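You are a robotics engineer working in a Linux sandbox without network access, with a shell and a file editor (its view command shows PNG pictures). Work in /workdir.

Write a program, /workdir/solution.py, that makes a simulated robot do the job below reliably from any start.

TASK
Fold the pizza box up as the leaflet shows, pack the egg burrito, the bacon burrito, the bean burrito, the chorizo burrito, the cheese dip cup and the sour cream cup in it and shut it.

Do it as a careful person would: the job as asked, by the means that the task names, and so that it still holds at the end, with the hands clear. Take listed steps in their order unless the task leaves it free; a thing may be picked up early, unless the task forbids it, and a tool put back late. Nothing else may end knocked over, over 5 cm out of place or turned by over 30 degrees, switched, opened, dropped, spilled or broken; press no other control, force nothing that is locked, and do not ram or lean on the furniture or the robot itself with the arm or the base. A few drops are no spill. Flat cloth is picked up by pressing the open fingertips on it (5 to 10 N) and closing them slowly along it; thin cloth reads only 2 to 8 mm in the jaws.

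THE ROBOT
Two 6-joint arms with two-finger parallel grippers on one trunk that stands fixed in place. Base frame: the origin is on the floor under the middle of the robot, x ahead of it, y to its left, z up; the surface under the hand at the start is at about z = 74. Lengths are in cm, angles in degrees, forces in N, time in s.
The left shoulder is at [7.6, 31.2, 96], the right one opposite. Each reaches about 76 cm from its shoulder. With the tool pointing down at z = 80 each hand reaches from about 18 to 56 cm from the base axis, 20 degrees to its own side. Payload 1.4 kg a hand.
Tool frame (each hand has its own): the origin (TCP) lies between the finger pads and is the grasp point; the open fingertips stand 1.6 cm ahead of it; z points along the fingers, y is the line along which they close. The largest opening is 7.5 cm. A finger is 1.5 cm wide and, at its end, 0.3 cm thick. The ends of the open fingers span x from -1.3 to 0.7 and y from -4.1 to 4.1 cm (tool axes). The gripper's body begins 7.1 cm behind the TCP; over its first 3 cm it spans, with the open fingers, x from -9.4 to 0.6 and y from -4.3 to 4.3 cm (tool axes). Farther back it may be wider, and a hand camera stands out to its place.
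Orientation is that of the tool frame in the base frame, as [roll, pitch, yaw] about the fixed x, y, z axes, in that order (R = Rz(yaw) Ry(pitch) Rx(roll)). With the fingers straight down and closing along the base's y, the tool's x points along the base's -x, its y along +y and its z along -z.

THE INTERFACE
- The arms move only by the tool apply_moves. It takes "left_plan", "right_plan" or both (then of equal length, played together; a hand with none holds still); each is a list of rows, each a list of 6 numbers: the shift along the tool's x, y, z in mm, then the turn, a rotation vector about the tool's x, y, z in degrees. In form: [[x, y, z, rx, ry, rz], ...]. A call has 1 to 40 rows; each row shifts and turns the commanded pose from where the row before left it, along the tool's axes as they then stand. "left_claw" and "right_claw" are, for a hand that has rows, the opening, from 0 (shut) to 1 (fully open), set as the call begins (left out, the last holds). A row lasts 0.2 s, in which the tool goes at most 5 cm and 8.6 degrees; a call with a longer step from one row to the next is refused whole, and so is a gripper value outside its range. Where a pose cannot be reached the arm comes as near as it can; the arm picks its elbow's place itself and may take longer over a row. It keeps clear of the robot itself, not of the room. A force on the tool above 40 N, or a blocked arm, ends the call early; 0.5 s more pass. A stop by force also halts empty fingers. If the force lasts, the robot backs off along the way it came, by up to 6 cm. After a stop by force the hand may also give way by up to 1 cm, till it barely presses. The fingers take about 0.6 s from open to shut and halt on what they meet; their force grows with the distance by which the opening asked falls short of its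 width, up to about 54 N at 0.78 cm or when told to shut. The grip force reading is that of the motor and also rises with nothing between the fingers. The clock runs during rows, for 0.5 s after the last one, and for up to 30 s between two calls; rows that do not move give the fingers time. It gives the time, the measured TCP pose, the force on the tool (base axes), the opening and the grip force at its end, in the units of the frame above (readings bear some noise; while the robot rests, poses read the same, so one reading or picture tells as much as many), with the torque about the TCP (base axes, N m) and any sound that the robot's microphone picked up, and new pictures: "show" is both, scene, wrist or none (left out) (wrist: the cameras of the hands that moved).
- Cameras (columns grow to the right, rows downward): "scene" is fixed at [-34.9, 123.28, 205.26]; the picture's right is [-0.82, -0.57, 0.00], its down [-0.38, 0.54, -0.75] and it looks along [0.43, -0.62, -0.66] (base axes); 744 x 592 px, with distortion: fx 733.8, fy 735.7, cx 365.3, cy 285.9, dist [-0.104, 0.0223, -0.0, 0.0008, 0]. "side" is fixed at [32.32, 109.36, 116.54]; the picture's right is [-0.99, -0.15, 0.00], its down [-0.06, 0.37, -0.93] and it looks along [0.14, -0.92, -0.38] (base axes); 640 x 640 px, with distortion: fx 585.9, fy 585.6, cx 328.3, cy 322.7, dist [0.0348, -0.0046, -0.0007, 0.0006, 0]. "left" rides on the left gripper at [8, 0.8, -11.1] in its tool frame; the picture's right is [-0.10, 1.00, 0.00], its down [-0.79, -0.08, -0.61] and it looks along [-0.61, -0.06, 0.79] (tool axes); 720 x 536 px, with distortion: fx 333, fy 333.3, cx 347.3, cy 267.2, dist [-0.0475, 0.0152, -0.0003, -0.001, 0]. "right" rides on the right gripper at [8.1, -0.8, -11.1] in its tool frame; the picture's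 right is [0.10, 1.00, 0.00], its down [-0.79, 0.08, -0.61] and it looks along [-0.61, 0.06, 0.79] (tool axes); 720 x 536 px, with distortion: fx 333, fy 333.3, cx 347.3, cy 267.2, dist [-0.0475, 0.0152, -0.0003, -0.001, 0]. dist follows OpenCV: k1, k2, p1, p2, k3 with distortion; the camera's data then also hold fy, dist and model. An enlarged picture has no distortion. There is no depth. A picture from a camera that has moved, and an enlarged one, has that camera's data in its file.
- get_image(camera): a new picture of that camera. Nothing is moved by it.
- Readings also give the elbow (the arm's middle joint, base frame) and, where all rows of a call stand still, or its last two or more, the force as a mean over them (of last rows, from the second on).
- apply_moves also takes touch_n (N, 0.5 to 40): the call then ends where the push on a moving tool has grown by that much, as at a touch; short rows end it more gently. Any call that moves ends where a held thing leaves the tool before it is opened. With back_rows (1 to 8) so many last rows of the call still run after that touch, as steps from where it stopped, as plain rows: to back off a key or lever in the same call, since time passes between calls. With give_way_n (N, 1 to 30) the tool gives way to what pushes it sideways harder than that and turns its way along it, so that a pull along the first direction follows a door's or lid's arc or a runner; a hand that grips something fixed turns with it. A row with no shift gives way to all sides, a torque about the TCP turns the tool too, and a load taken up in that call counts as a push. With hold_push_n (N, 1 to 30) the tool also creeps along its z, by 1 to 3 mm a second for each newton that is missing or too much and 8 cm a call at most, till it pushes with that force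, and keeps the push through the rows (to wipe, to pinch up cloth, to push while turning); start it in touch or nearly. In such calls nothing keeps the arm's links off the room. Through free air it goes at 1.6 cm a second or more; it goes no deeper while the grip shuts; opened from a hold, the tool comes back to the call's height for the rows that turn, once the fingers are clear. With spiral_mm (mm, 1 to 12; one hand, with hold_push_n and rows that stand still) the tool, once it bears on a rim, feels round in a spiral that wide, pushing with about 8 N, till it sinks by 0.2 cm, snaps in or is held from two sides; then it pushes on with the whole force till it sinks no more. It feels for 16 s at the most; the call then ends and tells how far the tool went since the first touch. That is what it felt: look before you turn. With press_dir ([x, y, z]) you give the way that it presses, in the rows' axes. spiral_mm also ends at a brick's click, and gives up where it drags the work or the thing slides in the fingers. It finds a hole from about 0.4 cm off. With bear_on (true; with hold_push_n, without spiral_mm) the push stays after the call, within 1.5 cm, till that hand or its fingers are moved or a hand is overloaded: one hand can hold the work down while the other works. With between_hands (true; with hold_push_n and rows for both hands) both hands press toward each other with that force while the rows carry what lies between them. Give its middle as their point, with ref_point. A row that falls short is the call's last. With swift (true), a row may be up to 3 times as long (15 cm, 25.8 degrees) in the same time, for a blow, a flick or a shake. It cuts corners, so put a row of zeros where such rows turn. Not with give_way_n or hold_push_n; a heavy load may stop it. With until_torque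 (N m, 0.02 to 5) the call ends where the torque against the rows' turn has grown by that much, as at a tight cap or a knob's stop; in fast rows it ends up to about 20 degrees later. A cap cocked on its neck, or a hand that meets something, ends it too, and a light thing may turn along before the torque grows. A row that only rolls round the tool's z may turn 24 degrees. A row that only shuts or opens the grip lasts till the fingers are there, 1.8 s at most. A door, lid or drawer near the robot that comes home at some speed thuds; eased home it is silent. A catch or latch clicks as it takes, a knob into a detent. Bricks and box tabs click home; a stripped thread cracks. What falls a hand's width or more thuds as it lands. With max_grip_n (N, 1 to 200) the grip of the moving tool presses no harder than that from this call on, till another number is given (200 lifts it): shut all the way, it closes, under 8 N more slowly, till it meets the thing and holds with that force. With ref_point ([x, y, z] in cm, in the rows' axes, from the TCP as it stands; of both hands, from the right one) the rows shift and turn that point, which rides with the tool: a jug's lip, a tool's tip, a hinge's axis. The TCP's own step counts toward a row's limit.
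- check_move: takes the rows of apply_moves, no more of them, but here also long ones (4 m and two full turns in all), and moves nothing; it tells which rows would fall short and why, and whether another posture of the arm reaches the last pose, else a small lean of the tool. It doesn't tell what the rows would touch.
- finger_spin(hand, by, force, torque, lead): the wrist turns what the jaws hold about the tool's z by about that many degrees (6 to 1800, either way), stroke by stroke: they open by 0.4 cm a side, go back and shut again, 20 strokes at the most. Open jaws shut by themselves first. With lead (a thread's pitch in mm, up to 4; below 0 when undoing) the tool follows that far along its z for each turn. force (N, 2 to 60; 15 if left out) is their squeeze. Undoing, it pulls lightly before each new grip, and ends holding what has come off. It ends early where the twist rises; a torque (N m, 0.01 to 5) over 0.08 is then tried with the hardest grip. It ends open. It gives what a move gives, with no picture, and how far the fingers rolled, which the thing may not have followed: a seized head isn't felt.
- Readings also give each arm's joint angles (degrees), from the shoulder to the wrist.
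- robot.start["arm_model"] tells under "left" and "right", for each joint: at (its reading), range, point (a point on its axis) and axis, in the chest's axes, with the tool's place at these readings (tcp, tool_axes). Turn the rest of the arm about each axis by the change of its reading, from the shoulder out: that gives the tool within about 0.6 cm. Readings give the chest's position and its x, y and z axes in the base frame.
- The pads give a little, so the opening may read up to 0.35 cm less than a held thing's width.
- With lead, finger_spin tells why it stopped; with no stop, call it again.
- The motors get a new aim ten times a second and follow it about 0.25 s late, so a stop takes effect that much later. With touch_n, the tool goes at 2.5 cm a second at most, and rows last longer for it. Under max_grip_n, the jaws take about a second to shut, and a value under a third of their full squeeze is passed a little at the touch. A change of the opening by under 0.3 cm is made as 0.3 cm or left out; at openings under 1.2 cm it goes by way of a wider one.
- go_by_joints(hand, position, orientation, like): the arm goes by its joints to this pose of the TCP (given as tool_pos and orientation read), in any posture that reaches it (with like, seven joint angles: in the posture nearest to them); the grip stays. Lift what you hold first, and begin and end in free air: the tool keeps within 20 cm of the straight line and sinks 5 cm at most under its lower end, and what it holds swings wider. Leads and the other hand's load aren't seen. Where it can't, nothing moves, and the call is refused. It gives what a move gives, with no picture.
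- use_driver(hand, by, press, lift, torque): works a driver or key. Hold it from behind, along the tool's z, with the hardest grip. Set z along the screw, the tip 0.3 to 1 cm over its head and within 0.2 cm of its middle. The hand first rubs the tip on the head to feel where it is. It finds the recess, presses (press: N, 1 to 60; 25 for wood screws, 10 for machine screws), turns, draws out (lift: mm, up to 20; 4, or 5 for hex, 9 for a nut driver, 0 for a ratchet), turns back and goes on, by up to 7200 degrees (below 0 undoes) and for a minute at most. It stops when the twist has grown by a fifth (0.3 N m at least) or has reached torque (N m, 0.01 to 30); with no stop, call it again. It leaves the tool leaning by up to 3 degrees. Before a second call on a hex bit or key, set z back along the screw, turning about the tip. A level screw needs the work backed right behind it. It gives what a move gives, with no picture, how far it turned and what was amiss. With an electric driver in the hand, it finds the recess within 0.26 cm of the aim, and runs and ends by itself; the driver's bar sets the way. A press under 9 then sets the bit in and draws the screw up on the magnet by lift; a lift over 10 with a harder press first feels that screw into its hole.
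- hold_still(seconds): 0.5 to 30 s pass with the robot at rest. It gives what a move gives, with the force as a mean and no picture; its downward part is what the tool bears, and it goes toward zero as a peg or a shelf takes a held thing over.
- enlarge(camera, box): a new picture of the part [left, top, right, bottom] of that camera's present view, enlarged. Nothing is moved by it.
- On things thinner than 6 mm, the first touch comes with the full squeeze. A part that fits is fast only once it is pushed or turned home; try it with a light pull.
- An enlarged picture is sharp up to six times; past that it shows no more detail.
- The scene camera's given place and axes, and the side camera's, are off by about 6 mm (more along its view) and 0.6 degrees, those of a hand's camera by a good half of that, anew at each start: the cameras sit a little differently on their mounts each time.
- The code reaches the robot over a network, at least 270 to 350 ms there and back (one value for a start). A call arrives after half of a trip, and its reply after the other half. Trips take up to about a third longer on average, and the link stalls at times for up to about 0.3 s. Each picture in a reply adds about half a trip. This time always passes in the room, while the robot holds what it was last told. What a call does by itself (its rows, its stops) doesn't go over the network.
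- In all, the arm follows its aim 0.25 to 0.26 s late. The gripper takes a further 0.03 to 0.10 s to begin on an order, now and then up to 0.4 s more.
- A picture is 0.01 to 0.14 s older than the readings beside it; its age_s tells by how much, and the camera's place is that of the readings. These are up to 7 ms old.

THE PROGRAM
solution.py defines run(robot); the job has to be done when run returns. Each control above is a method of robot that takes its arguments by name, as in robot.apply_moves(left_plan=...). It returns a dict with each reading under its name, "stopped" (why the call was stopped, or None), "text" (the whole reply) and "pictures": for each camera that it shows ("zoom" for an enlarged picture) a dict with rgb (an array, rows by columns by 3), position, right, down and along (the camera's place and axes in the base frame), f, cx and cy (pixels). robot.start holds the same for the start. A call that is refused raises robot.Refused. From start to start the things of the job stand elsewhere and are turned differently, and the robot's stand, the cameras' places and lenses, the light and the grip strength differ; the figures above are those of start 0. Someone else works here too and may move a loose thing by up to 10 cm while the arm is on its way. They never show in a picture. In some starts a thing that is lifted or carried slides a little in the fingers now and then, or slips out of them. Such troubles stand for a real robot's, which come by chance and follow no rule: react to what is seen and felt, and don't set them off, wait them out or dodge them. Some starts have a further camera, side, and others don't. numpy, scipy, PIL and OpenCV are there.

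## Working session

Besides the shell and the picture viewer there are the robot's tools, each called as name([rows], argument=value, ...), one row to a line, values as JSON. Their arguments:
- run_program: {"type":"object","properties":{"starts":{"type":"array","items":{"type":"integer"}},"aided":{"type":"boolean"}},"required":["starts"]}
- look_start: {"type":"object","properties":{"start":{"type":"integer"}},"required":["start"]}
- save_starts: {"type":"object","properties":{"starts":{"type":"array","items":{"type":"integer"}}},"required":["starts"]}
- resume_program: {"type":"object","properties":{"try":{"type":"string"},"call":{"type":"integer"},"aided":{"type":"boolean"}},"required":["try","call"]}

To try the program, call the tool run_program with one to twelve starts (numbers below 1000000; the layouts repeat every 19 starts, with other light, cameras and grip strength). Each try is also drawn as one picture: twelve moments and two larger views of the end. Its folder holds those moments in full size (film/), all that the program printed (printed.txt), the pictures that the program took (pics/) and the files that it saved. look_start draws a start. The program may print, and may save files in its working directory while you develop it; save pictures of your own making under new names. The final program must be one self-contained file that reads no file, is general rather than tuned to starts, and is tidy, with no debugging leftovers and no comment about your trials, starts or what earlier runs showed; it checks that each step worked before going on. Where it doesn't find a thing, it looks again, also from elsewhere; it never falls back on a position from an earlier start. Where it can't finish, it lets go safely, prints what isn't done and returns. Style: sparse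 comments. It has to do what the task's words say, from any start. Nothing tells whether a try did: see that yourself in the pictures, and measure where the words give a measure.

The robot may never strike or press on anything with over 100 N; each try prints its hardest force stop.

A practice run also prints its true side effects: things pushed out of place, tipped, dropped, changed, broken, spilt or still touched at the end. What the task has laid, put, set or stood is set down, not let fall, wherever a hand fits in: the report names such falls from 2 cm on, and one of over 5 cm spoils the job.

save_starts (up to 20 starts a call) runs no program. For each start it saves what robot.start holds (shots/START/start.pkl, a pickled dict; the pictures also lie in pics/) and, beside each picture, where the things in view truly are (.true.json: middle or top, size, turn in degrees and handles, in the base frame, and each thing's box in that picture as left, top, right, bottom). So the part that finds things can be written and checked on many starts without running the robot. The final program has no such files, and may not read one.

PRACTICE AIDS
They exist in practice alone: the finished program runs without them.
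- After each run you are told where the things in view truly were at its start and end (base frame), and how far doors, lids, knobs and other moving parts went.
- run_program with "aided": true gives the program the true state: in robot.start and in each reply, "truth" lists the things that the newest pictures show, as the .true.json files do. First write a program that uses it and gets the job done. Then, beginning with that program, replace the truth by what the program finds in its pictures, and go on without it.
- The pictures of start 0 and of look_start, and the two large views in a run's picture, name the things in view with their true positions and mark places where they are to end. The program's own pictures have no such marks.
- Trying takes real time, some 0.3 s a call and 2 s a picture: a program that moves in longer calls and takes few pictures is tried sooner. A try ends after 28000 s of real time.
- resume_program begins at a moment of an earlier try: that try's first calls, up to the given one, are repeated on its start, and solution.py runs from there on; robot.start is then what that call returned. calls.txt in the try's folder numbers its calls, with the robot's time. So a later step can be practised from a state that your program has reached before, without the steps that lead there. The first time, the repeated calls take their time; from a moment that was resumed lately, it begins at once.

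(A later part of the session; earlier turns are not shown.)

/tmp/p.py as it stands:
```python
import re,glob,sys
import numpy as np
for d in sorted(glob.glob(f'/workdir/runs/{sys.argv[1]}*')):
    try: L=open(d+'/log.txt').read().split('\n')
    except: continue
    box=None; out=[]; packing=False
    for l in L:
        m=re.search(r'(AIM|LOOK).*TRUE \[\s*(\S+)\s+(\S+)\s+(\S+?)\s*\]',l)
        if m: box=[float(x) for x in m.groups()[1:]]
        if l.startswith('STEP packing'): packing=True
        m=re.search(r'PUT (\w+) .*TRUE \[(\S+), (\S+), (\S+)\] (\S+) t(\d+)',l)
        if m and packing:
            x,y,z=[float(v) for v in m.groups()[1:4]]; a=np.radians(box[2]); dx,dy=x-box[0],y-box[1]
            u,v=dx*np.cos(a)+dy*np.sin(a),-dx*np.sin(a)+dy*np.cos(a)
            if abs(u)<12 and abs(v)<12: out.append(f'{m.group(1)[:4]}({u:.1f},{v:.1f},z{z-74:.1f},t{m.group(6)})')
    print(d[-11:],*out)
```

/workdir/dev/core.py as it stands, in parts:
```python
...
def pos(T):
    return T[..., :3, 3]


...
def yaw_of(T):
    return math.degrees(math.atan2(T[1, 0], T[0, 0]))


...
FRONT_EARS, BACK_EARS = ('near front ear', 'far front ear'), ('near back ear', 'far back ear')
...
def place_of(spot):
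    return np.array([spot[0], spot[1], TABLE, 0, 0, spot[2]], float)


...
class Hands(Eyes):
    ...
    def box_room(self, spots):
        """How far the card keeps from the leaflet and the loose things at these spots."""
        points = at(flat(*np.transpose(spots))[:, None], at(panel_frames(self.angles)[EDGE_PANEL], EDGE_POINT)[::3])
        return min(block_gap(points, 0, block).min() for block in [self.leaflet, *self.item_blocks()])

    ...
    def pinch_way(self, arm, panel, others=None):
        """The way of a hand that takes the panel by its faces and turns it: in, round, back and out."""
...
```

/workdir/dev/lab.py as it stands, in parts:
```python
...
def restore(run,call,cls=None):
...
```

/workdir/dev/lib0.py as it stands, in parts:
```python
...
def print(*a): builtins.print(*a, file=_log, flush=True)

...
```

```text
truly, at the start (base frame, cm): pizza box middle [31.9, -7.8, 74.1], turned 10.0 degrees; egg burrito middle [22.6, -50.2, 75.8], turned 55.0 degrees; pizza box inside top [31.9, -7.6, 74.3], turned 10.0 degrees; bacon burrito middle [32.7, -41.4, 75.8], turned -103.0 degrees; bean burrito middle [62.7, -42.7, 75.8], turned 34.0 degrees; chorizo burrito middle [44.4, -44.8, 75.8], turned -100.0 degrees; cheese dip cup middle [47.6, 42.2, 75.7], turned -168.0 degrees; sour cream cup middle [46.8, 23.6, 75.7], turned -122.0 degrees; pizza box inner wall middle [35.2, -27.1, 74.1], turned to -0.0 degrees (shut 90.0, open 0.0); pizza box lid flap middle [25.4, 30.4, 74.1], turned to 0.0 degrees (shut 90.0, open 0.0); pizza box wall top middle [34.7, -24.1, 74.1], turned to -0.0 degrees (shut 90.0, open 0.0); pizza box front wall middle [34.2, -21.0, 74.1], turned to -0.0 degrees (shut 90.0, open 0.0); pizza box left front ear middle [21.4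, -23.0, 74.1], turned to -0.0 degrees (shut 90.0, open 0.0); pizza box right lid wing middle [39.2, 20.5, 74.1], turned to 0.0 degrees (shut 90.0, open 0.0); pizza box right front ear middle [46.9, -18.7, 74.1], turned to -0.0 degrees (shut 90.0, open 0.0); pizza box lid middle [27.5, 18.2, 74.1], turned to 0.0 degrees (shut 90.0, open 0.0)
truly, at the end (base frame, cm): pizza box middle [39.5, -10.9, 74.1], turned 2.0 degrees; egg burrito middle [36.2, -3.2, 76.1], turned -179.0 degrees; pizza box inside top [39.5, -10.7, 74.3], turned 2.0 degrees; bacon burrito middle [36.9, -7.4, 76.1], turned -179.0 degrees; bean burrito middle [36.8, -11.6, 76.1], turned 1.0 degrees; chorizo burrito middle [36.9, -17.1, 76.1], turned -175.0 degrees; cheese dip cup middle [45.0, -5.0, 76.0], turned -72.0 degrees; sour cream cup middle [46.1, -12.4, 76.0], turned -119.0 degrees; pizza box wall top middle [39.9, -21.3, 79.7], turned to 85.5 degrees (shut 90.0, open 0.0); pizza box left front ear middle [32.6, -21.5, 76.9], turned to 89.6 degrees (shut 90.0, open 0.0); pizza box front wall middle [39.9, -21.6, 76.9], turned to 89.5 degrees (shut 90.0, open 0.0); pizza box inner wall middle [39.9, -20.9, 77.0], turned to 93.7 degrees (shut 90.0, open 0.0); pizza box lid flap middle [39.9, -20.4, 76.7], turned to 85.9 degrees (shut 90.0, open 0.0); pizza box right front ear middle [47.1, -21.0, 76.9], turned to 89.6 degrees (shut 90.0, open 0.0); pizza box lid middle [39.5, -10.2, 79.3], turned to 94.0 degrees (shut 90.0, open 0.0); pizza box left lid wing middle [30.0, -10.8, 77.1], turned to 94.8 degrees (shut 90.0, open 0.0)
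truly, parts that move: pizza box inner wall turns from 90 (shut) to 0 (open) degrees: -0 at the start, -0 to 120.5 on the way, 93.7 at the end; pizza box lid flap turns from 90 (shut) to 0 (open) degrees: 0 at the start, 0 to 114.7 on the way, 85.9 at the end; pizza box wall top turns from 90 (shut) to 0 (open) degrees: -0 at the start, -0 to 86.3 on the way, 85.5 at the end; pizza box front wall turns from 90 (shut) to 0 (open) degrees: -0 at the start, -0 to 93.5 on the way, 89.5 at the end; pizza box left front ear turns from 90 (shut) to 0 (open) degrees: -0 at the start, -19.7 to 148 on the way, 89.6 at the end; pizza box right lid wing turns from 90 (shut) to 0 (open) degrees: 0 at the start, 0 to 170.9 on the way, 89.6 at the end; pizza box right front ear turns from 90 (shut) to 0 (open) degrees: -0 at the start, -13.3 to 147.4 on the way, 89.6 at the end; pizza box lid turns from 90 (shut) to 0 (open) degrees: 0 at the start, -1.9 to 94 on the way, 94 at the end
clearing the table: the cheese dip cup has moved

start 38: the program ran to its end; ended at 2062 s after 844 calls; force stops 0; side effects: none; picture: runs/084_start38/film.png
truly, at the start (base frame, cm): pizza box middle [45.6, 11.3, 74.1], turned 0.0 degrees; egg burrito middle [49.9, -29.0, 75.8], turned -33.0 degrees; pizza box inside top [45.6, 11.4, 74.3], turned 0.0 degrees; bacon burrito middle [32.6, -22.5, 75.8], turned 73.0 degrees; bean burrito middle [68.9, -12.2, 75.8], turned -152.0 degrees; chorizo burrito middle [71.0, -28.6, 75.8], turned 102.0 degrees; cheese dip cup middle [69.0, 49.9, 75.7], turned 141.0 degrees; sour cream cup middle [44.1, 62.6, 75.7], turned -166.0 degrees; pizza box left lid wing middle [33.6, 37.9, 74.1], turned to 0.0 degrees (shut 90.0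, open 0.0); pizza box lid flap middle [45.4, 50.1, 74.1], turned to 0.0 degrees (shut 90.0, open 0.0); pizza box lid middle [45.5, 37.6, 74.1], turned to 0.0 degrees (shut 90.0, open 0.0); pizza box left back ear middle [32.6, 24.5, 74.1], turned to 0.0 degrees (shut 90.0, open 0.0); pizza box back wall middle [45.5, 24.7, 74.1], turned to -0.0 degrees (shut 90.0, open 0.0); pizza box right lid wing middle [57.4, 38.0, 74.1], turned to 0.0 degrees (shut 90.0, open 0.0)
truly, at the end (base frame, cm): pizza box middle [39.1, -11.7, 74.1], turned 0.0 degrees; egg burrito middle [36.4, -3.7, 76.1], turned 0.0 degrees; pizza box inside top [39.1, -11.5, 74.3], turned 0.0 degrees; bacon burrito middle [36.6, -8.2, 76.1], turned -1.0 degrees; bean burrito middle [36.5, -12.5, 76.1], turned 179.0 degrees; chorizo burrito middle [35.2, -17.8, 76.1], turned 0.0 degrees; cheese dip cup middle [44.7, -5.9, 76.0], turned -130.0 degrees; sour cream cup middle [44.9, -12.9, 76.0], turned -166.0 degrees; pizza box wall top middle [39.1, -22.1, 79.7], turned to 83.6 degrees (shut 90.0, open 0.0); pizza box left front ear middle [31.9, -22.1, 76.9], turned to 89.6 degrees (shut 90.0, open 0.0); pizza box front wall middle [39.1, -22.4, 76.9], turned to 89.5 degrees (shut 90.0, open 0.0); pizza box inner wall middle [39.1, -21.7, 77.0], turned to 95.6 degrees (shut 90.0, open 0.0); pizza box lid flap middle [39.1, -21.2, 76.7], turned to 85.8 degrees (shut 90.0, open 0.0); pizza box lid middle [39.1, -11.0, 79.3], turned to 94.0 degrees (shut 90.0, open 0.0); pizza box right front ear middle [46.3, -22.0, 76.9], turned to 89.6 degrees (shut 90.0, open 0.0); pizza box left lid wing middle [29.4, -11.3, 77.1], turned to 90.1 degrees (shut 90.0, open 0.0)
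truly, parts that move: pizza box left lid wing turns from 90 (shut) to 0 (open) degrees: 0 at the start, 0 to 164.4 on the way, 90.1 at the end; pizza box lid flap turns from 90 (shut) to 0 (open) degrees: 0 at the start, 0 to 116.3 on the way, 85.8 at the end; pizza box lid turns from 90 (shut) to 0 (open) degrees: 0 at the start, -1.8 to 94 on the way, 94 at the end; pizza box left back ear turns from 90 (shut) to 0 (open) degrees: 0 at the start, -20.2 to 167.3 on the way, 89.5 at the end; pizza box back wall turns from 90 (shut) to 0 (open) degrees: -0 at the start, -0.9 to 90.4 on the way, 87.8 at the end; pizza box right lid wing turns from 90 (shut) to 0 (open) degrees: 0 at the start, 0 to 172 on the way, 89 at the end; pizza box left side turns from 90 (shut) to 0 (open) degrees: 0 at the start, -0.1 to 143.8 on the way, 89.6 at the end; pizza box right back ear turns from 90 (shut) to 0 (open) degrees: 0 at the start, -13.2 to 165.4 on the way, 89.5 at the end

start 52: the program ran to its end; ended at 1959 s after 757 calls; force stops 1, the hardest at 40 N; side effects: none; picture: runs/084_start52/film.png
truly, at the start (base frame, cm): pizza box middle [50.8, -7.8, 74.1], turned 26.0 degrees; egg burrito middle [34.4, -43.5, 75.8], turned 133.0 degrees; pizza box inside top [50.7, -7.6, 74.3], turned 26.0 degrees; bacon burrito middle [41.2, -57.1, 75.8], turned 165.0 degrees; bean burrito middle [48.6, -40.0, 75.8], turned 153.0 degrees; chorizo burrito middle [70.4, -33.8, 75.8], turned -167.0 degrees; cheese dip cup middle [45.6, 42.3, 75.7], turned -151.0 degrees; sour cream cup middle [68.6, 14.1, 75.7], turned -143.0 degrees; pizza box left front ear middle [45.1, -25.4, 74.1], turned to -0.0 degrees (shut 90.0, open 0.0); pizza box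 lid flap middle [33.5, 26.9, 74.1], turned to 0.0 degrees (shut 90.0, open 0.0); pizza box left side middle [39.2, -13.5, 74.1], turned to 0.0 degrees (shut 90.0, open 0.0); pizza box front wall middle [56.7, -19.8, 74.1], turned to -0.0 degrees (shut 90.0, open 0.0); pizza box wall top middle [58.1, -22.6, 74.1], turned to -0.0 degrees (shut 90.0, open 0.0); pizza box inner wall middle [59.5, -25.3, 74.1], turned to -0.0 degrees (shut 90.0, open 0.0); pizza box lid middle [39.0, 15.8, 74.1], turned to 0.0 degrees (shut 90.0, open 0.0); pizza box right lid wing middle [49.5, 21.4, 74.1], turned to 0.0 degrees (shut 90.0, open 0.0)
truly, at the end (base frame, cm): pizza box middle [39.2, -12.4, 74.1], turned -1.0 degrees; egg burrito middle [36.3, -4.3, 76.1], turned 180.0 degrees; pizza box inside top [39.2, -12.2, 74.3], turned -1.0 degrees; bacon burrito middle [36.5, -8.5, 76.1], turned 180.0 degrees; bean burrito middle [36.1, -12.8, 76.1], turned 179.0 degrees; chorizo burrito middle [36.0, -17.8, 76.1], turned 179.0 degrees; cheese dip cup middle [44.9, -6.3, 76.0], turned -60.0 degrees; sour cream cup middle [45.0, -14.4, 76.0], turned 173.0 degrees; pizza box wall top middle [39.1, -22.7, 79.6], turned to 93.8 degrees (shut 90.0, open 0.0); pizza box left front ear middle [31.9, -22.6, 76.9], turned to 89.6 degrees (shut 90.0, open 0.0); pizza box front wall middle [39.1, -23.0, 76.9], turned to 89.5 degrees (shut 90.0, open 0.0); pizza box inner wall middle [39.1, -22.3, 76.9], turned to 85.4 degrees (shut 90.0, open 0.0); pizza box lid flap middle [39.1, -21.9, 76.7], turned to 85.8 degrees (shut 90.0, open 0.0); pizza box lid middle [39.2, -11.7, 79.3], turned to 94.0 degrees (shut 90.0, open 0.0); pizza box right front ear middle [46.3, -22.8, 76.9], turned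 to 89.6 degrees (shut 90.0, open 0.0); pizza box left side middle [29.1, -12.2, 76.9], turned to 89.7 degrees (shut 90.0, open 0.0)
truly, parts that move: pizza box left front ear turns from 90 (shut) to 0 (open) degrees: -0 at the start, -27.8 to 147.7 on the way, 89.6 at the end; pizza box lid flap turns from 90 (shut) to 0 (open) degrees: 0 at the start, 0 to 114.7 on the way, 85.8 at the end; pizza box left side turns from 90 (shut) to 0 (open) degrees: 0 at the start, 0 to 146.4 on the way, 89.7 at the end; pizza box front wall turns from 90 (shut) to 0 (open) degrees: -0 at the start, -0 to 91.9 on the way, 89.5 at the end; pizza box wall top turns from 90 (shut) to 0 (open) degrees: -0 at the start, -0.1 to 94 on the way, 93.8 at the end; pizza box inner wall turns from 90 (shut) to 0 (open) degrees: -0 at the start, -0.1 to 109.4 on the way, 85.4 at the end; pizza box lid turns from 90 (shut) to 0 (open) degrees: 0 at the start, -3 to 94 on the way, 94 at the end; pizza box right lid wing turns from 90 (shut) to 0 (open) degrees: 0 at the start, 0 to 172 on the way, 90 at the end
packing the egg burrito: the egg burrito has moved
```

```bash
cd /workdir; dev/lg 084_start25 0:999 'STEP|LOOK|AIM|PRINT|TXT|STOP|GAVE|spot|choose|TUNE' | cut -c1-220 | tail -60; python3 /tmp/w2.py 084 | cut -c1-100; python3 /tmp/p.py 084
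```

```text
 spot [34. 0. -6.]
STEP moving the box #158 t=388 cpu=57
 spot [34. 0. -6.]
 choose wall_way l 0.5 z=[0.0, 0.0, -1.0] x=[-0.02, 1.0, 0.0]
 choose wall_way r 0.8 z=[0.0, 0.0, -1.0] x=[0.02, -1.0, 0.0]
#162 AIM r [(114, 15)] [38.5 0.3 0.8] b=[0. -0. -0.2] fs=71 ns=75 | TRUE [39.4 0.5 1. ] t0 fs=72 ns=73
#172 LOOK r [(259, 4), (280, 4)] [33.2 -0.1 -6. ] b=[-0. 0. 0.] fs=72 ns=74 | TRUE [34.1 0.2 -5. ] t0 fs=71
 spot [34. 0. -6.]
STEP squaring the side walls #172 t=422 cpu=60
 choose sweep_way r -2.5 z=[-0.15, -0.09, -0.98] x=[-0.99, 0.01, 0.15]
 choose sweep_way r 1.7 z=[0.0, 0.34, -0.94] x=[-0.26, -0.91, -0.33]
 spot [35.5 4. -8. ]
 choose wall_way l 1.2 z=[0.0, 0.0, -1.0] x=[0.1, 0.99, 0.0]
 choose wall_way r 0.8 z=[0.03, 0.24, -0.97] x=[-0.1, -0.96, -0.24]
#175 AIM l [(66, 15)] [33.4 -0.4 -6.2] b=[-0. 0. -0.1] fs=71 ns=74 | TRUE [34.1 0.2 -5. ] t0 fs=71 ns=73
#185 LOOK l [(233, 1), (298, 36)] [36. 3.9 -7.9] b=[-0. 0. -0.3] fs=73 ns=73 | TRUE [36.2 4.2 -8. ] t0 fs=72 ns=73
 choose sweep_way r 0.8 z=[-0.43, 0.25, -0.87] x=[0.18, -0.92, -0.35]
 choose sweep_way r -0.4 z=[0.17, 0.3, -0.94] x=[-0.23, -0.92, -0.33]
 choose press_way l -0.1 z=[0.18, -0.1, -0.98] x=[-0.98, -0.01, -0.18]
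 choose sweep_way r 0.8 z=[-0.43, 0.25, -0.87] x=[0.18, -0.92, -0.35]
#190 AIM r [(130, 2)] [35.1 4.9 -8.3] b=[0.1 -0.1 -0.2] fs=73 ns=76 | TRUE [36.2 4.2 -8. ] t0 fs=72 ns=73
 choose sweep_way r 0.6 z=[0.17, 0.3, -0.94] x=[-0.47, -0.81, -0.34]
#217 AIM r [(122, 4)] [35.9 3.8 -8.3] b=[-0. 0.1 -0.3] fs=73 ns=86 | TRUE [36.2 4.2 -8. ] t0 fs=72 ns=84
#244 LOOK r [(301, 2), (316, 11)] [35.4 4. -8.7] b=[0. -0. -0.1] fs=82 ns=87 | TRUE [36.1 4.2 -8. ] t0 ns=84
STEP folding the front ears #244 t=583 cpu=91
 choose pinch_way r -369.5 z=[0.08, 0.27, -0.96] x=[0.12, 0.95, 0.27]
 choose pinch_way r 1.8 z=[-0.12, 0.16, -0.98] x=[-0.15, -0.98, -0.14]
 spot [35.5 -4. -8. ]
 choose wall_way l 2.4 z=[0.0, 0.0, -1.0] x=[0.15, 0.99, 0.0]
 choose wall_way r 2.5 z=[0.0, 0.0, -1.0] x=[-0.15, -0.99, 0.0]
#246 AIM r [(108, 37)] [35.4 4.6 -8.7] b=[-0. -0. -0.] fs=84 ns=84 | TRUE [36.1 4.2 -8. ] t0 fs=83 ns=84
#256 LOOK r [(319, 28), (269, 6)] [35.3 -4.7 -8. ] b=[0. -0. -0.1] fs=84 ns=83 | TRUE [35.9 -4.3 -7. ] t0 fs=83 ns=84
 choose pinch_way r -111.6 z=[0.16, 0.26, -0.95] x=[0.1, 0.96, 0.27]
 choose pinch_way r 0.9 z=[-0.08, 0.15, -0.99] x=[-0.15, -0.98, -0.14]
 choose press_way l 1.8 z=[0.0, 0.0, -1.0] x=[-0.87, 0.5, 0.0]
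 choose pinch_way r -111.6 z=[0.16, 0.26, -0.95] x=[0.1, 0.96, 0.27]
PRINT folding the front ears: the right hand has no room
#266 LOOK r [(286, 7), (263, 26)] [35.4 -4.6 -7.8] b=[-0. 0. -0.1] fs=85 ns=85 | TRUE [35.9 -4.3 -7. ] t0 ns=84
STEP folding the front ears #266 t=654 cpu=100
 choose pinch_way r -88.7 z=[0.13, 0.26, -0.96] x=[0.11, 0.95, 0.28]
 choose pinch_way r 0.9 z=[-0.07, 0.15, -0.99] x=[-0.13, -0.98, -0.14]
 spot [35.5 -4. -8. ]
 choose pinch_way r -88.7 z=[0.13, 0.26, -0.96] x=[0.11, 0.95, 0.28]
 choose pinch_way r 0.9 z=[-0.07, 0.15, -0.99] x=[-0.13, -0.98, -0.14]
 choose press_way l 1.8 z=[0.0, 0.0, -1.0] x=[-1.0, 0.0, 0.0]
 choose pinch_way r -88.7 z=[0.13, 0.26, -0.96] x=[0.11, 0.95, 0.28]
PRINT folding the front ears: the right hand has no room
#276 LOOK r [(286, 8), (258, 30)] [35.4 -4.5 -7.8] b=[-0. 0. -0.2] fs=85 ns=85 | TRUE [35.9 -4.3 -7. ] t0 fs=83 ns=84
STEP folding the front ears #276 t=693 cpu=107
 choose pinch_way r -86.4 z=[0.13, 0.26, -0.96] x=[0.11, 0.95, 0.28]
 choose pinch_way r 0.9 z=[-0.08, 0.15, -0.99] x=[-0.13, -0.98, -0.14]
 spot [35.5 -4. -8. ]
 choose pinch_way r -86.4 z=[0.13, 0.26, -0.96] x=[0.11, 0.95, 0.28]
 choose pinch_way r 0.9 z=[-0.08, 0.15, -0.99] x=[-0.13, -0.98, -0.14]
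 choose press_way l 1.8 z=[0.0, 0.0, -1.0] x=[-1.0, 0.0, 0.0]
 choose pinch_way r -86.4 z=[0.13, 0.26, -0.96] x=[0.11, 0.95, 0.28]
PRINT folding the front ears: the right hand has no room
#286 LOOK r [(284, 10), (199, 4)] [35.1 -4.5 -7.7] b=[0. 0. 0.] fs=84 ns=85 | TRUE [35.9 -4.3 -7. ] t0 fs=83 ns=84
STEP folding the front ears #286 t=729 cpu=114
GAVE UP folding the front ears #286
84:20  #144 l fs OK  xz=+0.00 xy=+1 z0=0.8 F0=-5 drag=1.8x5 n=3 u=11.6 F=-23 | 6.33/3 5.61/11 7.20/0
84:20  #179 r ns OK  xz=+0.00 xy=-1 z0=1.0 F0=-8 drag=1.7x2 n=5 u=11.9 F=-22 | 6.33/6 5.70/8 7.17/0 
84:21  #107 l ns OK  xz=-0.09 xy=+1 z0=0.9 F0=-9 drag=3.2x5 n=5 u=10.6 F=-22 | 6.40/6 5.69/6 7.18/0 
84:21  #145 l fs no  xz=+0.17 xy=-1 z0=1.1 F0=-5 drag=2.1x4 n=5 u=10.9 F=-22 | 5.34/6 4.99/12 7.10/0
84:21  #174 l fs OK  xz=+0.00 xy=+1 z0=0.9 F0=-5 drag=3.2x4 n=4 u=9.9 F=-23 | 6.44/6 5.50/5 7.14/0 5
84:23  #95  r ns OK  xz=+0.00 xy=-1 z0=0.9 F0=-7 drag=1.5x4 n=5 u=12.2 F=-22 | 6.35/9 6.08/8 7.20/0 
84:23  #132 r fs OK  xz=+0.00 xy=-1 z0=0.8 F0=-5 drag=2.3x4 n=4 u=10.0 F=-23 | 6.05/9 4.59/0 7.22/0 
84:24  #134 r fs OK  xz=+0.00 xy=+1 z0=0.9 F0=-5 drag=2.3x4 n=5 u=10.4 F=-24 | 6.46/6 2.62/0 7.20/0 
84:24  #177 r ns OK  xz=-0.09 xy=-1 z0=0.9 F0=-7 drag=1.5x2 n=5 u=12.0 F=-22 | 6.24/6 3.07/0 7.17/0 
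84:25  #81  r fs OK  xz=+0.00 xy=-1 z0=0.7 F0=-4 drag=2.0x4 n=3 u=11.5 F=-23 | 6.34/6 4.83/0 7.23/0 
84:25  #111 l ns OK  xz=+0.00 xy=+1 z0=1.0 F0=-10 drag=2.2x3 n=6 u=11.4 F=-22 | 6.30/6 4.54/0 7.20/0
84:27  #99  l fs OK  xz=+0.00 xy=+1 z0=0.8 F0=-5 drag=1.7x4 n=3 u=11.8 F=-23 | 6.36/5 3.61/0 7.22/0 
84:27  #132 r ns OK  xz=+0.00 xy=-1 z0=1.0 F0=-8 drag=2.0x3 n=4 u=11.8 F=-22 | 6.34/8 5.38/0 7.22/0 
84:28  #100 l fs OK  xz=-0.17 xy=+1 z0=1.0 F0=-6 drag=1.6x3 n=4 u=11.6 F=-23 | 6.05/13 4.72/0 7.17/0
84:28  #149 l ns OK  xz=-0.09 xy=+1 z0=1.0 F0=-7 drag=1.5x3 n=5 u=12.2 F=-23 | 6.33/10 5.53/8 7.24/0
84:29  #66  l ns no  xz=+0.00 xy=+1 z0=1.0 F0=-6 drag=1.5x2 n=6 u=11.8 F=-22 | 6.36/10 3.67/0 7.20/0
84:29  #99  l fs OK  xz=-0.09 xy=+1 z0=0.9 F0=-5 drag=1.7x3 n=3 u=11.6 F=-23 | 6.36/6 5.66/8 7.20/0 
84:29  #131 l ns OK  xz=+0.00 xy=+1 z0=1.0 F0=-6 drag=1.7x2 n=5 u=11.5 F=-23 | 6.13/8 4.68/6 7.14/0 
84:35  #64  l fs OK  xz=+0.17 xy=-1 z0=0.6 F0=-4 drag=2.3x5 n=4 u=10.4 F=-23 | 6.15/9 4.69/0 7.14/0 
84:35  #107 l ns OK  xz=-0.25 xy=+1 z0=0.9 F0=-8 drag=2.9x4 n=4 u=11.0 F=-22 | 6.32/9 5.68/10 7.17/0
84:37  #96  r fs OK  xz=+0.00 xy=+1 z0=0.8 F0=-4 drag=1.9x5 n=4 u=11.3 F=-22 | 6.45/6 2.99/0 7.23/0 
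84:37  #130 l ns OK  xz=-0.09 xy=+1 z0=1.2 F0=-7 drag=1.8x5 n=4 u=11.8 F=-23 | 6.21/7 5.82/12 7.23/0
84:38  #78  l ns no  xz=+0.17 xy=-1 z0=1.1 F0=-17 drag=6.6x7 n=5 u=7.8 F=-17 | 5.07/5 0.00/0 7.15/0 
84:38  #110 l ns no  xz=+0.17 xy=-1 z0=1.1 F0=-18 drag=4.3x7 n=8 u=8.0 F=-19 | 6.25/5 0.00/2 7.15/0 
84:38  #143 l fs no  xz=+0.09 xy=-1 z0=0.8 F0=-4 drag=2.0x5 n=4 u=11.3 F=-22 | 5.31/6 5.01/14 7.15/0
84:38  #187 l fs OK  xz=+0.00 xy=-1 z0=0.9 F0=-4 drag=1.8x7 n=4 u=11.6 F=-23 | 6.22/11 4.69/0 7.17/0
84:38  #226 l ns OK  xz=-0.09 xy=+1 z0=1.0 F0=-6 drag=2.1x3 n=5 u=11.4 F=-22 | 6.38/6 5.56/10 7.21/0
84:52  #100 l fs OK  xz=+0.00 xy=+1 z0=0.6 F0=-4 drag=2.2x4 n=3 u=11.2 F=-22 | 5.98/7 4.25/0 7.16/0 
84:52  #143 l ns no  xz=-0.09 xy=+1 z0=0.9 F0=-6 drag=1.6x2 n=8 u=12.1 F=-22 | 6.41/6 5.29/8 7.20/0 
84:52  #189 l ns OK  xz=-0.09 xy=+1 z0=1.0 F0=-6 drag=1.6x2 n=5 u=12.0 F=-22 | 6.12/6 4.90/14 7.20/0
084_start20 egg(-3.1,7.5,z2.1,t0) baco(-2.9,2.9,z2.1,t0) bean(-2.9,-1.7,z2.1,t0) chor(-3.0,-6.2,z2.1,t0) chee(5.2,6.6,z2.0,t0) sour(5.7,-0.7,z2.0,t0)
084_start21 egg(-2.9,7.4,z2.1,t0) baco(-2.9,2.8,z2.1,t0) bean(-3.1,-1.7,z2.1,t0) chor(-3.3,-5.7,z2.1,t180) chee(5.6,6.3,z2.0,t0) sour(7.3,-2.3,z2.0,t0)
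084_start23 egg(-2.9,7.2,z2.1,t0) baco(-3.2,2.8,z2.1,t0) bean(-3.1,-1.9,z2.1,t0) chor(-2.8,-6.9,z2.1,t0) chee(4.9,6.2,z2.0,t0) sour(6.6,-2.0,z2.0,t0)
084_start24 egg(-2.9,7.7,z2.1,t0) baco(-2.6,2.9,z2.1,t0) bean(-3.0,-1.6,z2.1,t0) chor(-3.6,-6.3,z2.1,t0) chee(5.5,6.1,z2.0,t0) sour(6.1,-1.4,z2.0,t0)
084_start25
084_start27 egg(-2.9,7.4,z2.1,t0) baco(-2.9,2.8,z2.1,t0) bean(-2.7,-1.7,z2.1,t0) chor(-3.6,-5.5,z2.1,t0) chee(5.9,5.5,z2.0,t0) sour(6.2,-1.6,z2.0,t0)
084_start28 egg(-2.9,7.6,z2.4,t90) baco(-2.6,3.0,z2.1,t0) bean(-3.1,-1.9,z2.1,t0) chor(-2.8,-5.7,z2.1,t0) chee(5.9,6.5,z2.0,t0) sour(6.1,-2.3,z2.0,t0)
084_start29 egg(-3.2,7.6,z2.1,t0) baco(-3.0,3.0,z2.1,t0) bean(-2.9,-1.5,z2.1,t0) chor(-2.7,-6.4,z2.1,t0) chee(5.6,6.4,z2.0,t0) sour(5.8,-1.1,z2.0,t0)
084_start35 egg(-3.0,7.3,z2.1,t0) baco(-3.0,2.7,z2.1,t0) bean(-3.3,-1.4,z2.1,t0) chor(-3.1,-6.3,z2.1,t0) chee(5.8,6.3,z2.0,t0) sour(5.9,-1.3,z2.0,t0)
084_start37 egg(-3.0,7.3,z2.1,t0) baco(-2.6,3.0,z2.1,t0) bean(-2.9,-1.4,z2.1,t0) chor(-2.8,-6.4,z2.1,t0) chee(5.7,5.7,z2.0,t0) sour(6.5,-1.7,z2.0,t0)
084_start38 egg(-2.7,7.6,z2.1,t0) baco(-2.5,3.0,z2.1,t0) bean(-2.6,-1.7,z2.1,t0) chor(-3.9,-6.4,z2.1,t0) chee(5.6,5.8,z2.0,t0) sour(5.8,-1.2,z2.0,t0)
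084_start52 egg(-3.0,7.6,z2.1,t0) baco(-2.9,3.0,z2.1,t0) bean(-2.8,-1.5,z2.1,t0) chor(-3.1,-5.8,z2.1,t0) chee(5.6,6.2,z2.0,t0) sour(5.8,-2.0,z2.0,t0)
```

View /workdir/runs/084_start25/film.png

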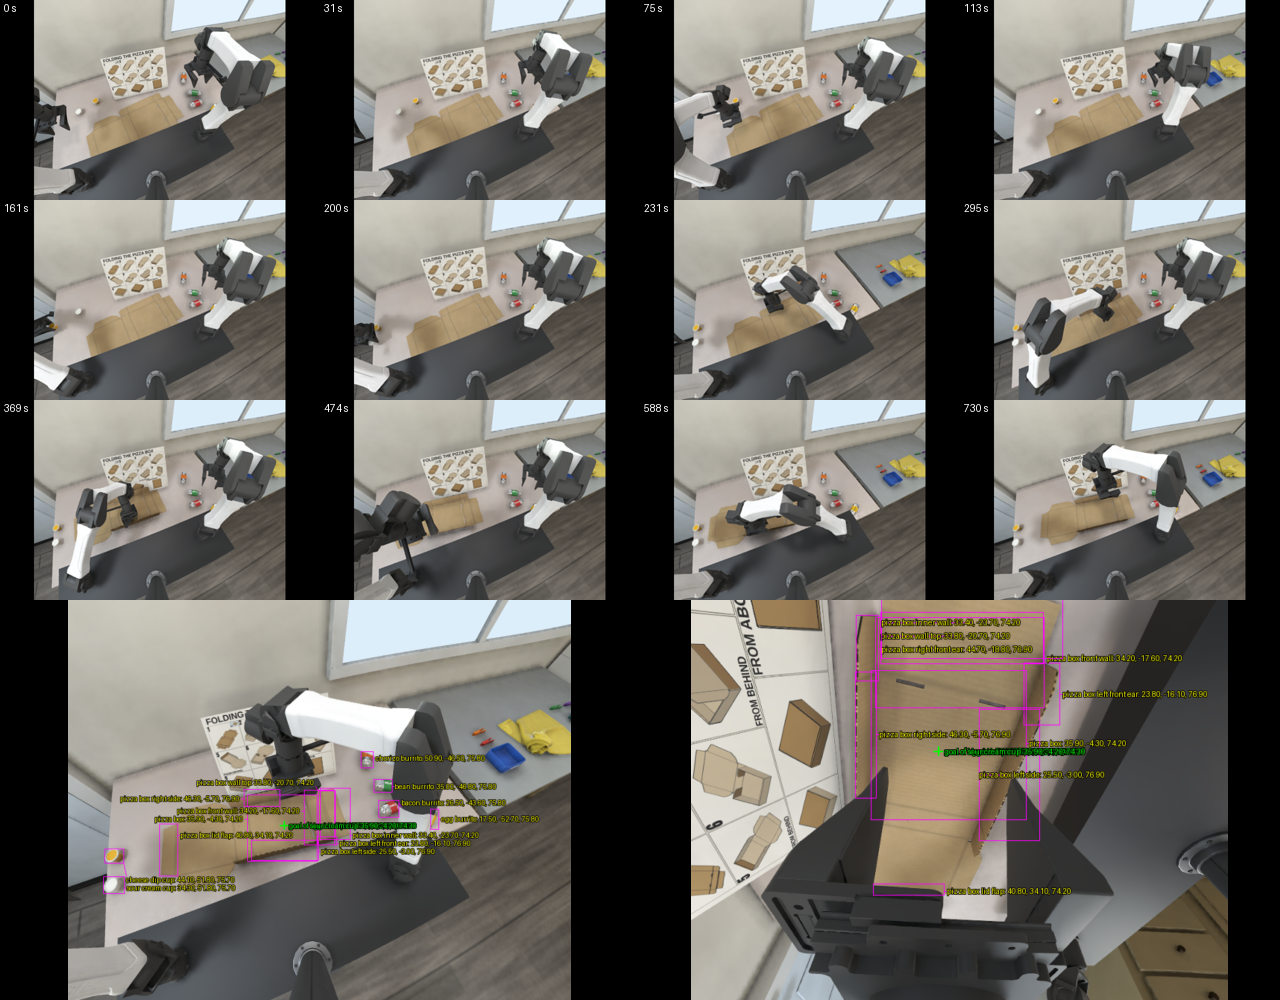

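```bash
cd /workdir; cat > /tmp/t3.py <<'EOF'
import sys; sys.path.insert(0,'/workdir/dev')
from lab import *
s=restore('084_start25',286); print(s.spot,pos(s.leaflet[0]),yaw_of(s.leaflet[0]),s.edge,s.items, FRONT_EARS)
s.misses=0
t=time.time()
for yaw in (-24,-16,-8,0,8,16):
  print('yaw',yaw)
  for x in (33,35.5,38):
    row=[]
    for y in (-16,-12,-8,-4,0,4,8):
        sp=np.array([x,y,yaw]); s.place=place_of(sp); r=s.box_room([sp])
        if r<.2: row.append('      -         '); continue
        row.append('%4.0f/%4.0f/%4.0f  '%tuple(max(v,-99) for v in (s.pinch_way(s.right,'near front ear',[])[0],s.pinch_way(s.left,'near front ear',[])[0],s.pinch_way(s.right,'far front ear',[])[0])))
    print('  ',x,*row)
print(time.time()-t)
EOF
python3 /tmp/t3.py
```

```text
[35.1 -4.5 -7.7] [ 55.4 -12.   87.4] -11.139999999999999 [ 0.  15.5] {'egg burrito': array([ 16. , -53.5, 119.3]), 'bacon burrito': array([ 24.7, -44. ,  87. ]), 'bean burrito': array([ 33.9, -47.2,  56. ]), 'chorizo burrito': array([ 49.7, -46.9, 139. ]), 'cheese dip cup': array([44., 52.,  0.]), 'sour cream cup': array([34., 52.,  0.])} ('near front ear', 'far front ear')
yaw -24
   33       -                -                -                -           -99/ -99/   2    -99/ -99/   2    -99/ -99/   1  
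   35.5       -                -                -                -           -99/ -99/   2    -99/ -99/   2    -99/ -99/   1  
   38       -                -                -                -                -                -           -99/ -99/   1  
yaw -16
   33       -                -                -           -99/ -99/   2    -99/ -99/   2    -99/ -99/   2    -99/ -99/   2  
   35.5       -                -                -                -           -99/ -99/   2    -99/ -99/   2    -99/ -99/   2  
   38       -                -                -                -                -           -99/ -51/   2    -99/ -53/   2  
yaw -8
   33       -           -99/ -99/   1    -99/ -99/   2    -99/ -99/   2    -99/ -99/   2    -99/ -99/   2         -         
   35.5       -                -                -           -74/ -99/   1    -99/ -43/   1    -99/ -46/   2         -         
   38       -                -                -                -           -99/   1/ -37    -99/   2/   0         -         
yaw 0
   33   -0/ -99/ -41    -49/ -99/ -32    -47/ -99/   1    -42/ -99/   1    -37/ -87/   2    -99/ -38/   2    -99/ -39/   2  
   35.5       -                -                -                -                -           -99/   0/   1    -99/   2/   0  
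   38       -                -                -                -                -                -                -         
yaw 8
   33       -                -                -                -                -             2/ -99/   1         -         
   35.5       -                -                -                -                -                -                -         
   38       -                -                -                -                -                -                -         
yaw 16
   33       -                -                -                -                -                -                -         
   35.5       -                -                -                -                -                -                -         
   38       -                -                -                -                -                -                -         
0.8947584629058838
```

```bash
cd /workdir; for s in 20 21 29; do echo "== $s"; n=$(grep -n "the box has moved" runs/084_start$s/log.txt | head -1 | cut -d: -f1); sed -n "$((n-10)),$((n+34))p" runs/084_start$s/log.txt | grep -E 'STEP|LOOK|AIM|PRINT|TXT|STOP|spot|choose pinch' | cut -c1-260 | sed 's/fs=90 ns=90 ffe=90//; s/front=90 top=90 inner=90//' ; done; for s in 23 29 37 52; do echo "== $s"; grep -B3 -A3 "force" runs/084_start$s/log.txt | cut -c1-170; done
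```

```text
== 20
STEP folding the near wing #471 t=1179 cpu=134
   spot [ 39. -15. -12.]
#476 LOOK l [(237, 65), (294, 6)] [ 39.3 -14.3 -10.6] b=[ 0.   0.  -0.1]  fbe=85 nfe=90 nbe=82  back=23 lid=2 | TRUE [ 38.4 -14.3 -12. ] t0 fs=89 ns=90 ffe=90 nfe=90 front=90 top=86 inner=95
   choose pinch_way l 0.9 z=[0.41, -0.51, -0.75] x=[-0.65, -0.75, 0.15]
   choose pinch_way l 0.9 z=[0.41, -0.51, -0.75] x=[-0.65, -0.75, 0.15]
#478 AIM l [(122, 17)] [ 39.3 -14.1 -10.6] b=[ 0. -0. -0.]  fbe=85 nfe=90 nbe=82  back=18 lid=2 | TRUE [ 38.4 -14.3 -12. ] t0 fs=89 ns=90 ffe=90 nfe=90 front=90 top=86 inner=95
PRINT folding the near wing: the box has moved
#487 LOOK r [(352, 23), (389, 20)] [ 39.4 -14.5 -11.5] b=[-0.  0. -0.]  fbe=90 nfe=90 nbe=82  back=18 lid=2 | TRUE [ 38.5 -14.3 -12. ] t0 ns=90 nfe=90 nbe=90 front=90 top=84 inner=95 back=20 lid=-2
STEP folding the near wing #487 t=1224 cpu=140
#489 AIM r [(139, 18)] [ 39.  -14.6 -11.3] b=[0.  0.  0.1]  fbe=90 nfe=90 nbe=82  back=18 lid=2 | TRUE [ 38.5 -14.3 -12. ] t0 fs=89 ns=90 ffe=90 fbe=90 nfe=90 front=90 top=84 inner=95
   spot [ 42. -11. -12.]
#496 LOOK l [(335, 33), (319, 34)] [ 42.  -11.3 -11.4] b=[-0.   0.  -0.2]  fbe=90 nfe=90 nbe=82  back=17 lid=2 | TRUE [ 41.5 -11.2 -12. ] t0 fs=89 ns=90 ffe=90 fbe=90 nfe=90 front=90 top=84 inner=96
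   choose pinch_way l 1.5 z=[0.39, -0.59, -0.71] x=[-0.66, -0.72, 0.24]
   choose pinch_way l 1.5 z=[0.39, -0.59, -0.71] x=[-0.66, -0.72, 0.24]
#498 AIM l [(104, 39)] [ 42.2 -10.8 -11.1] b=[-0. -0. -0.]  fbe=90 nfe=90 nbe=82  back=17 lid=2 | TRUE [ 41.5 -11.2 -12. ] t0 fs=89 ns=90 ffe=90 nfe=90 front=90 top=84 inner=96
#508 LOOK l [(328, 21), (358, 39)] [ 42.2 -11.1 -12. ] b=[ 0.  -0.  -0.1]  fbe=90 nfe=90 nbe=83  back=14 lid=2 nw=52 | TRUE [ 41.6 -11.1 -13. ] t0 fs=89 ns=90 ffe=90 nfe=90 front=90 top=84 inner=96 nw=51
STEP folding the far wing #508 t=1278 cpu=146
   spot [ 39. -11.   4.]
== 21
STEP folding the far wing #455 t=1150 cpu=122
   spot [ 39. -11.   4.]
#460 LOOK l [(350, 14), (290, 4)] [ 39.5 -11.5   3. ] b=[-0.  -0.  -0.2]  fbe=89 nfe=90 nbe=81  back=14 lid=2 nw=52 | TRUE [ 38.8 -10.6   4. ] t0 fs=89 ns=89 ffe=90 fbe=90 nfe=90 front=90 top=85 inner=95
   choose pinch_way l 1.6 z=[0.01, -0.82, -0.58] x=[-0.7, 0.4, -0.58]
   choose pinch_way l 1.6 z=[0.01, -0.82, -0.58] x=[-0.7, 0.4, -0.58]
#462 AIM l [(281, 78)] [ 39.8 -13.8   2. ] b=[-0.   0.1 -0.4]  fbe=89 nfe=90 nbe=81  back=13 lid=2 nw=52 | TRUE [ 38.8 -10.6   4. ] t0 fs=89 ffe=90 nfe=90 front=90 top=85 inner=95
PRINT folding the far wing: the box has moved
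#473 LOOK r [(211, 1), (350, 5)] [ 39.5 -11.7   3.2] b=[-0.   0.  -0.2]  fbe=89 nfe=90 nbe=82  back=14 lid=2 nw=52 | TRUE [ 38.9 -10.6   4. ] t0 fs=89 ns=89 fbe=90 nfe=90 nbe=91 top=84 inner=95 back=18 lid=-3 nw=51
STEP folding the far wing #473 t=1195 cpu=128
#475 AIM r [(132, 14)] [ 39.3 -11.8   3.3] b=[0.  0.  0.1]  fbe=89 nfe=90 nbe=82  back=15 lid=2 nw=52 | TRUE [ 38.9 -10.6   4. ] t0 fs=89 ns=89 ffe=90 fbe=90 nfe=90 front=90 top=84 inner=95
   spot [ 39. -11.   4.]
#482 LOOK l [(353, 6), (293, 6)] [ 39.4 -11.3   3.6] b=[-0.  -0.  -0.3]  fbe=90 nfe=90 nbe=82  back=14 lid=2 nw=53 | TRUE [ 38.7 -10.5   5. ] t0 fs=89 ns=89 ffe=90 fbe=90 nfe=90 front=90 top=84 inner=96
   choose pinch_way l 1.6 z=[0.02, -0.82, -0.58] x=[-0.71, 0.4, -0.58]
   choose pinch_way l 1.6 z=[0.02, -0.82, -0.58] x=[-0.71, 0.4, -0.58]
#484 AIM l [(301, 46)] [ 39.8 -13.6   2.5] b=[-0.   0.1 -0.3]  fbe=90 nfe=90 nbe=82  back=13 lid=2 nw=53 | TRUE [ 38.7 -10.5   5. ] t0 fs=89 ffe=90 nfe=90 front=90 top=84 inner=96
PRINT folding the far wing: the box has moved
== 29
STEP folding the far wing #412 t=1085 cpu=120
   spot [ 39. -11.   4.]
#417 LOOK l [(376, 5), (276, 16)] [ 39.2 -11.4   2.9] b=[-0.   0.  -0.1]  fbe=93 nfe=90 nbe=86  back=15 lid=2 nw=52 | TRUE [ 39.  -10.6   4. ] t0 fs=89 ns=89 ffe=90 fbe=92 nfe=90 front=90 top=79 inner=101
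   choose pinch_way l 1.6 z=[0.01, -0.81, -0.58] x=[-0.7, 0.41, -0.58]
   choose pinch_way l 1.6 z=[0.01, -0.81, -0.58] x=[-0.7, 0.41, -0.58]
#419 AIM l [(329, 69)] [ 39.6 -13.8   2. ] b=[-0.   0.1 -0.2]  fbe=93 nfe=90 nbe=86  back=13 lid=2 nw=52 | TRUE [ 39.  -10.6   4. ] t0 fs=89 ffe=90 nfe=90 front=90 top=79 inner=101
PRINT folding the far wing: the box has moved
#430 LOOK r [(235, 22), (260, 4)] [ 39.1 -11.4   2.3] b=[-0.   0.  -0.1]  fbe=93 nfe=90 nbe=87  back=15 lid=2 fw=3 nw=52 | TRUE [ 39.  -10.6   4. ] t0 fs=89 ns=89 fbe=92 nfe=90 nbe=90 back=18 lid=-3 nw=51
STEP folding the far wing #430 t=1134 cpu=126
#432 AIM r [(136, 18)] [ 39.  -11.7   2.7] b=[0. 0. 0.]  fbe=94 nfe=90 nbe=87  back=15 lid=2 fw=3 nw=52 | TRUE [ 39.  -10.6   4. ] t0 fs=89 ns=89 ffe=90 fbe=92 nfe=90 front=90 top=78 inner=101
   spot [ 39. -11.   4.]
#439 LOOK l [(366, 11), (279, 9)] [ 39.4 -11.4   3.6] b=[-0.  -0.  -0.1]  fbe=94 nfe=90 nbe=86  back=14 lid=2 fw=3 nw=52 | TRUE [ 39.1 -10.6   5. ] t0 fs=89 ns=89 ffe=90 fbe=91 nfe=90 front=90 top=77 inner=103
   choose pinch_way l 1.6 z=[0.02, -0.82, -0.57] x=[-0.71, 0.39, -0.58]
   choose pinch_way l 1.6 z=[0.02, -0.82, -0.57] x=[-0.71, 0.39, -0.58]
#441 AIM l [(312, 81)] [ 39.8 -13.4   2.9] b=[-0.   0.1 -0.1]  fbe=94 nfe=90 nbe=86  back=13 lid=2 fw=3 nw=52 | TRUE [ 39.1 -10.6   5. ] t0 fs=89 ffe=90 nfe=90 front=90 top=77 inner=103
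#451 LOOK l [(311, 1), (244, 1)] [ 38.9 -12.    6.6] b=[-0.  -0.  -0.2]  fbe=94 nfe=90 nbe=86  back=2 lid=2 fw=49 nw=52 | TRUE [ 38.7 -11.2   8. ] t0 fs=89 ns=89 ffe=90 fbe=91 nfe=90 front=90 top=77 inner=103 fw=51
== 23
#332 lock_front:1561<<lambda>:2002 r tip=[ -6.4 -10.    3.2] F=[ -5.2   0.3 -13.5] w=0.86 g=21
#333 lock_front:1561<<lambda>:2002 r tip=[ -6.7 -10.    3. ] F=[ -8.    0.7 -18.9] w=0.86 g=22
#334 lock_front:1561<<lambda>:2002 r tip=[ -6.7 -10.1   2.9] F=[-10.9   1.1 -24.2] w=0.90 g=23
   TXT 335 ['stopped in row 1 (right hand): the force on the tool passed its limit at 40 N (the readings are from after the stop); the commanded pose is now the measured 
#336 lock_front:1558<<lambda>:2002 r tip=[ -7.  -10.2   3.2] F=[ 0.9 -0.5 -1.5] w=0.83 g=36
#337 lock_front:1559<<lambda>:2002 r tip=[ -6.9 -10.2   3.2] F=[ 1.  -0.4 -1.4] w=0.83 g=35
#338 lock_front:1561<<lambda>:2002 r tip=[ -7.1 -10.2   2.9] F=[ -3.3   0.3 -10.8] w=0.83 g=35
== 29
#85 wedge:1407<side_wall:1437 l tip=[-12.8   3.8   0.6] F=[ -0.    1.6 -20.5] w=6.13 g=0
#86 wedge:1410<side_wall:1437 l tip=[-12.8   3.8   0.4] F=[ -2.6   1.2 -21.9] w=4.93 g=20
#87 wedge:1417<side_wall:1437 l tip=[-11.7   3.8   2.5] F=[ -2.8  -0.3 -12.9] w=4.45 g=20
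   TXT 88 ['stopped in row 2 (left hand): the force on the tool passed its limit at 40 N (the readings are from after the stop); the commanded pose is now the measured on
#88 wedge:1407<side_wall:1437 l tip=[-12.2   4.3   3.1] F=[0. 0. 0.] w=5.21 g=0 STOP
#89 wedge:1410<side_wall:1437 l tip=[-12.6   3.9   0.4] F=[ -3.5   1.7 -22. ] w=1.04 g=0
#90 wedge:1420<side_wall:1437 l tip=[-12.4   3.8   0.6] F=[  1.4   0.1 -10.7] w=0.00 g=18
== 37
#168 wedge:1407<side_wall:1437 l tip=[-13.   -0.9   0.6] F=[  0.2   0.5 -20.7] w=6.16 g=0
#169 wedge:1410<side_wall:1437 l tip=[-12.7  -0.9   0.5] F=[ -2.5   0.2 -21.6] w=4.76 g=21
#170 wedge:1417<side_wall:1437 l tip=[-11.6  -0.8   2.7] F=[ -2.7  -0.8 -13.3] w=3.74 g=14
   TXT 171 ['stopped in row 4 (left hand): the force on the tool passed its limit at 40 N (the readings are from after the stop); the commanded pose is now the measured o
#171 wedge:1420<side_wall:1437 l tip=[-10.2  -0.3   1.5] F=[0. 0. 0.] w=0.21 g=40 STOP
#172 wedge:1422<side_wall:1437 l tip=[-10.2  -0.5   1.3] F=[-0.1  0.5 -2.1] w=0.21 g=40
#173 lift_off:1141<wedge:1423 l tip=[-10.2  -0.4   1.3] F=[-0.5  0.6 -0.9] w=0.21 g=40
== 52
#175 wedge:1407<side_wall:1437 l tip=[-13.4   3.4   0.4] F=[  1.2  -0.5 -21.1] w=6.12 g=0
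#176 wedge:1410<side_wall:1437 l tip=[-13.5   3.2   0.3] F=[ -1.5  -0.7 -21.6] w=4.86 g=17
#177 wedge:1417<side_wall:1437 l tip=[-12.3   3.3   2.6] F=[ -2.5  -1.3 -13.9] w=4.03 g=22
   TXT 178 ['stopped in row 2 (left hand): the force on the tool passed its limit at 40 N (the readings are from after the stop); the commanded pose is now the measured o
#178 wedge:1407<side_wall:1437 l tip=[-12.7   3.6   3. ] F=[0. 0. 0.] w=5.36 g=0 STOP
#179 wedge:1410<side_wall:1437 l tip=[-13.7   3.3   0.3] F=[ -1.6  -0.6 -21.1] w=0.94 g=6
#180 wedge:1420<side_wall:1437 l tip=[-13.3   3.5   0.4] F=[  1.1  -1.1 -11.2] w=0.00 g=39
```

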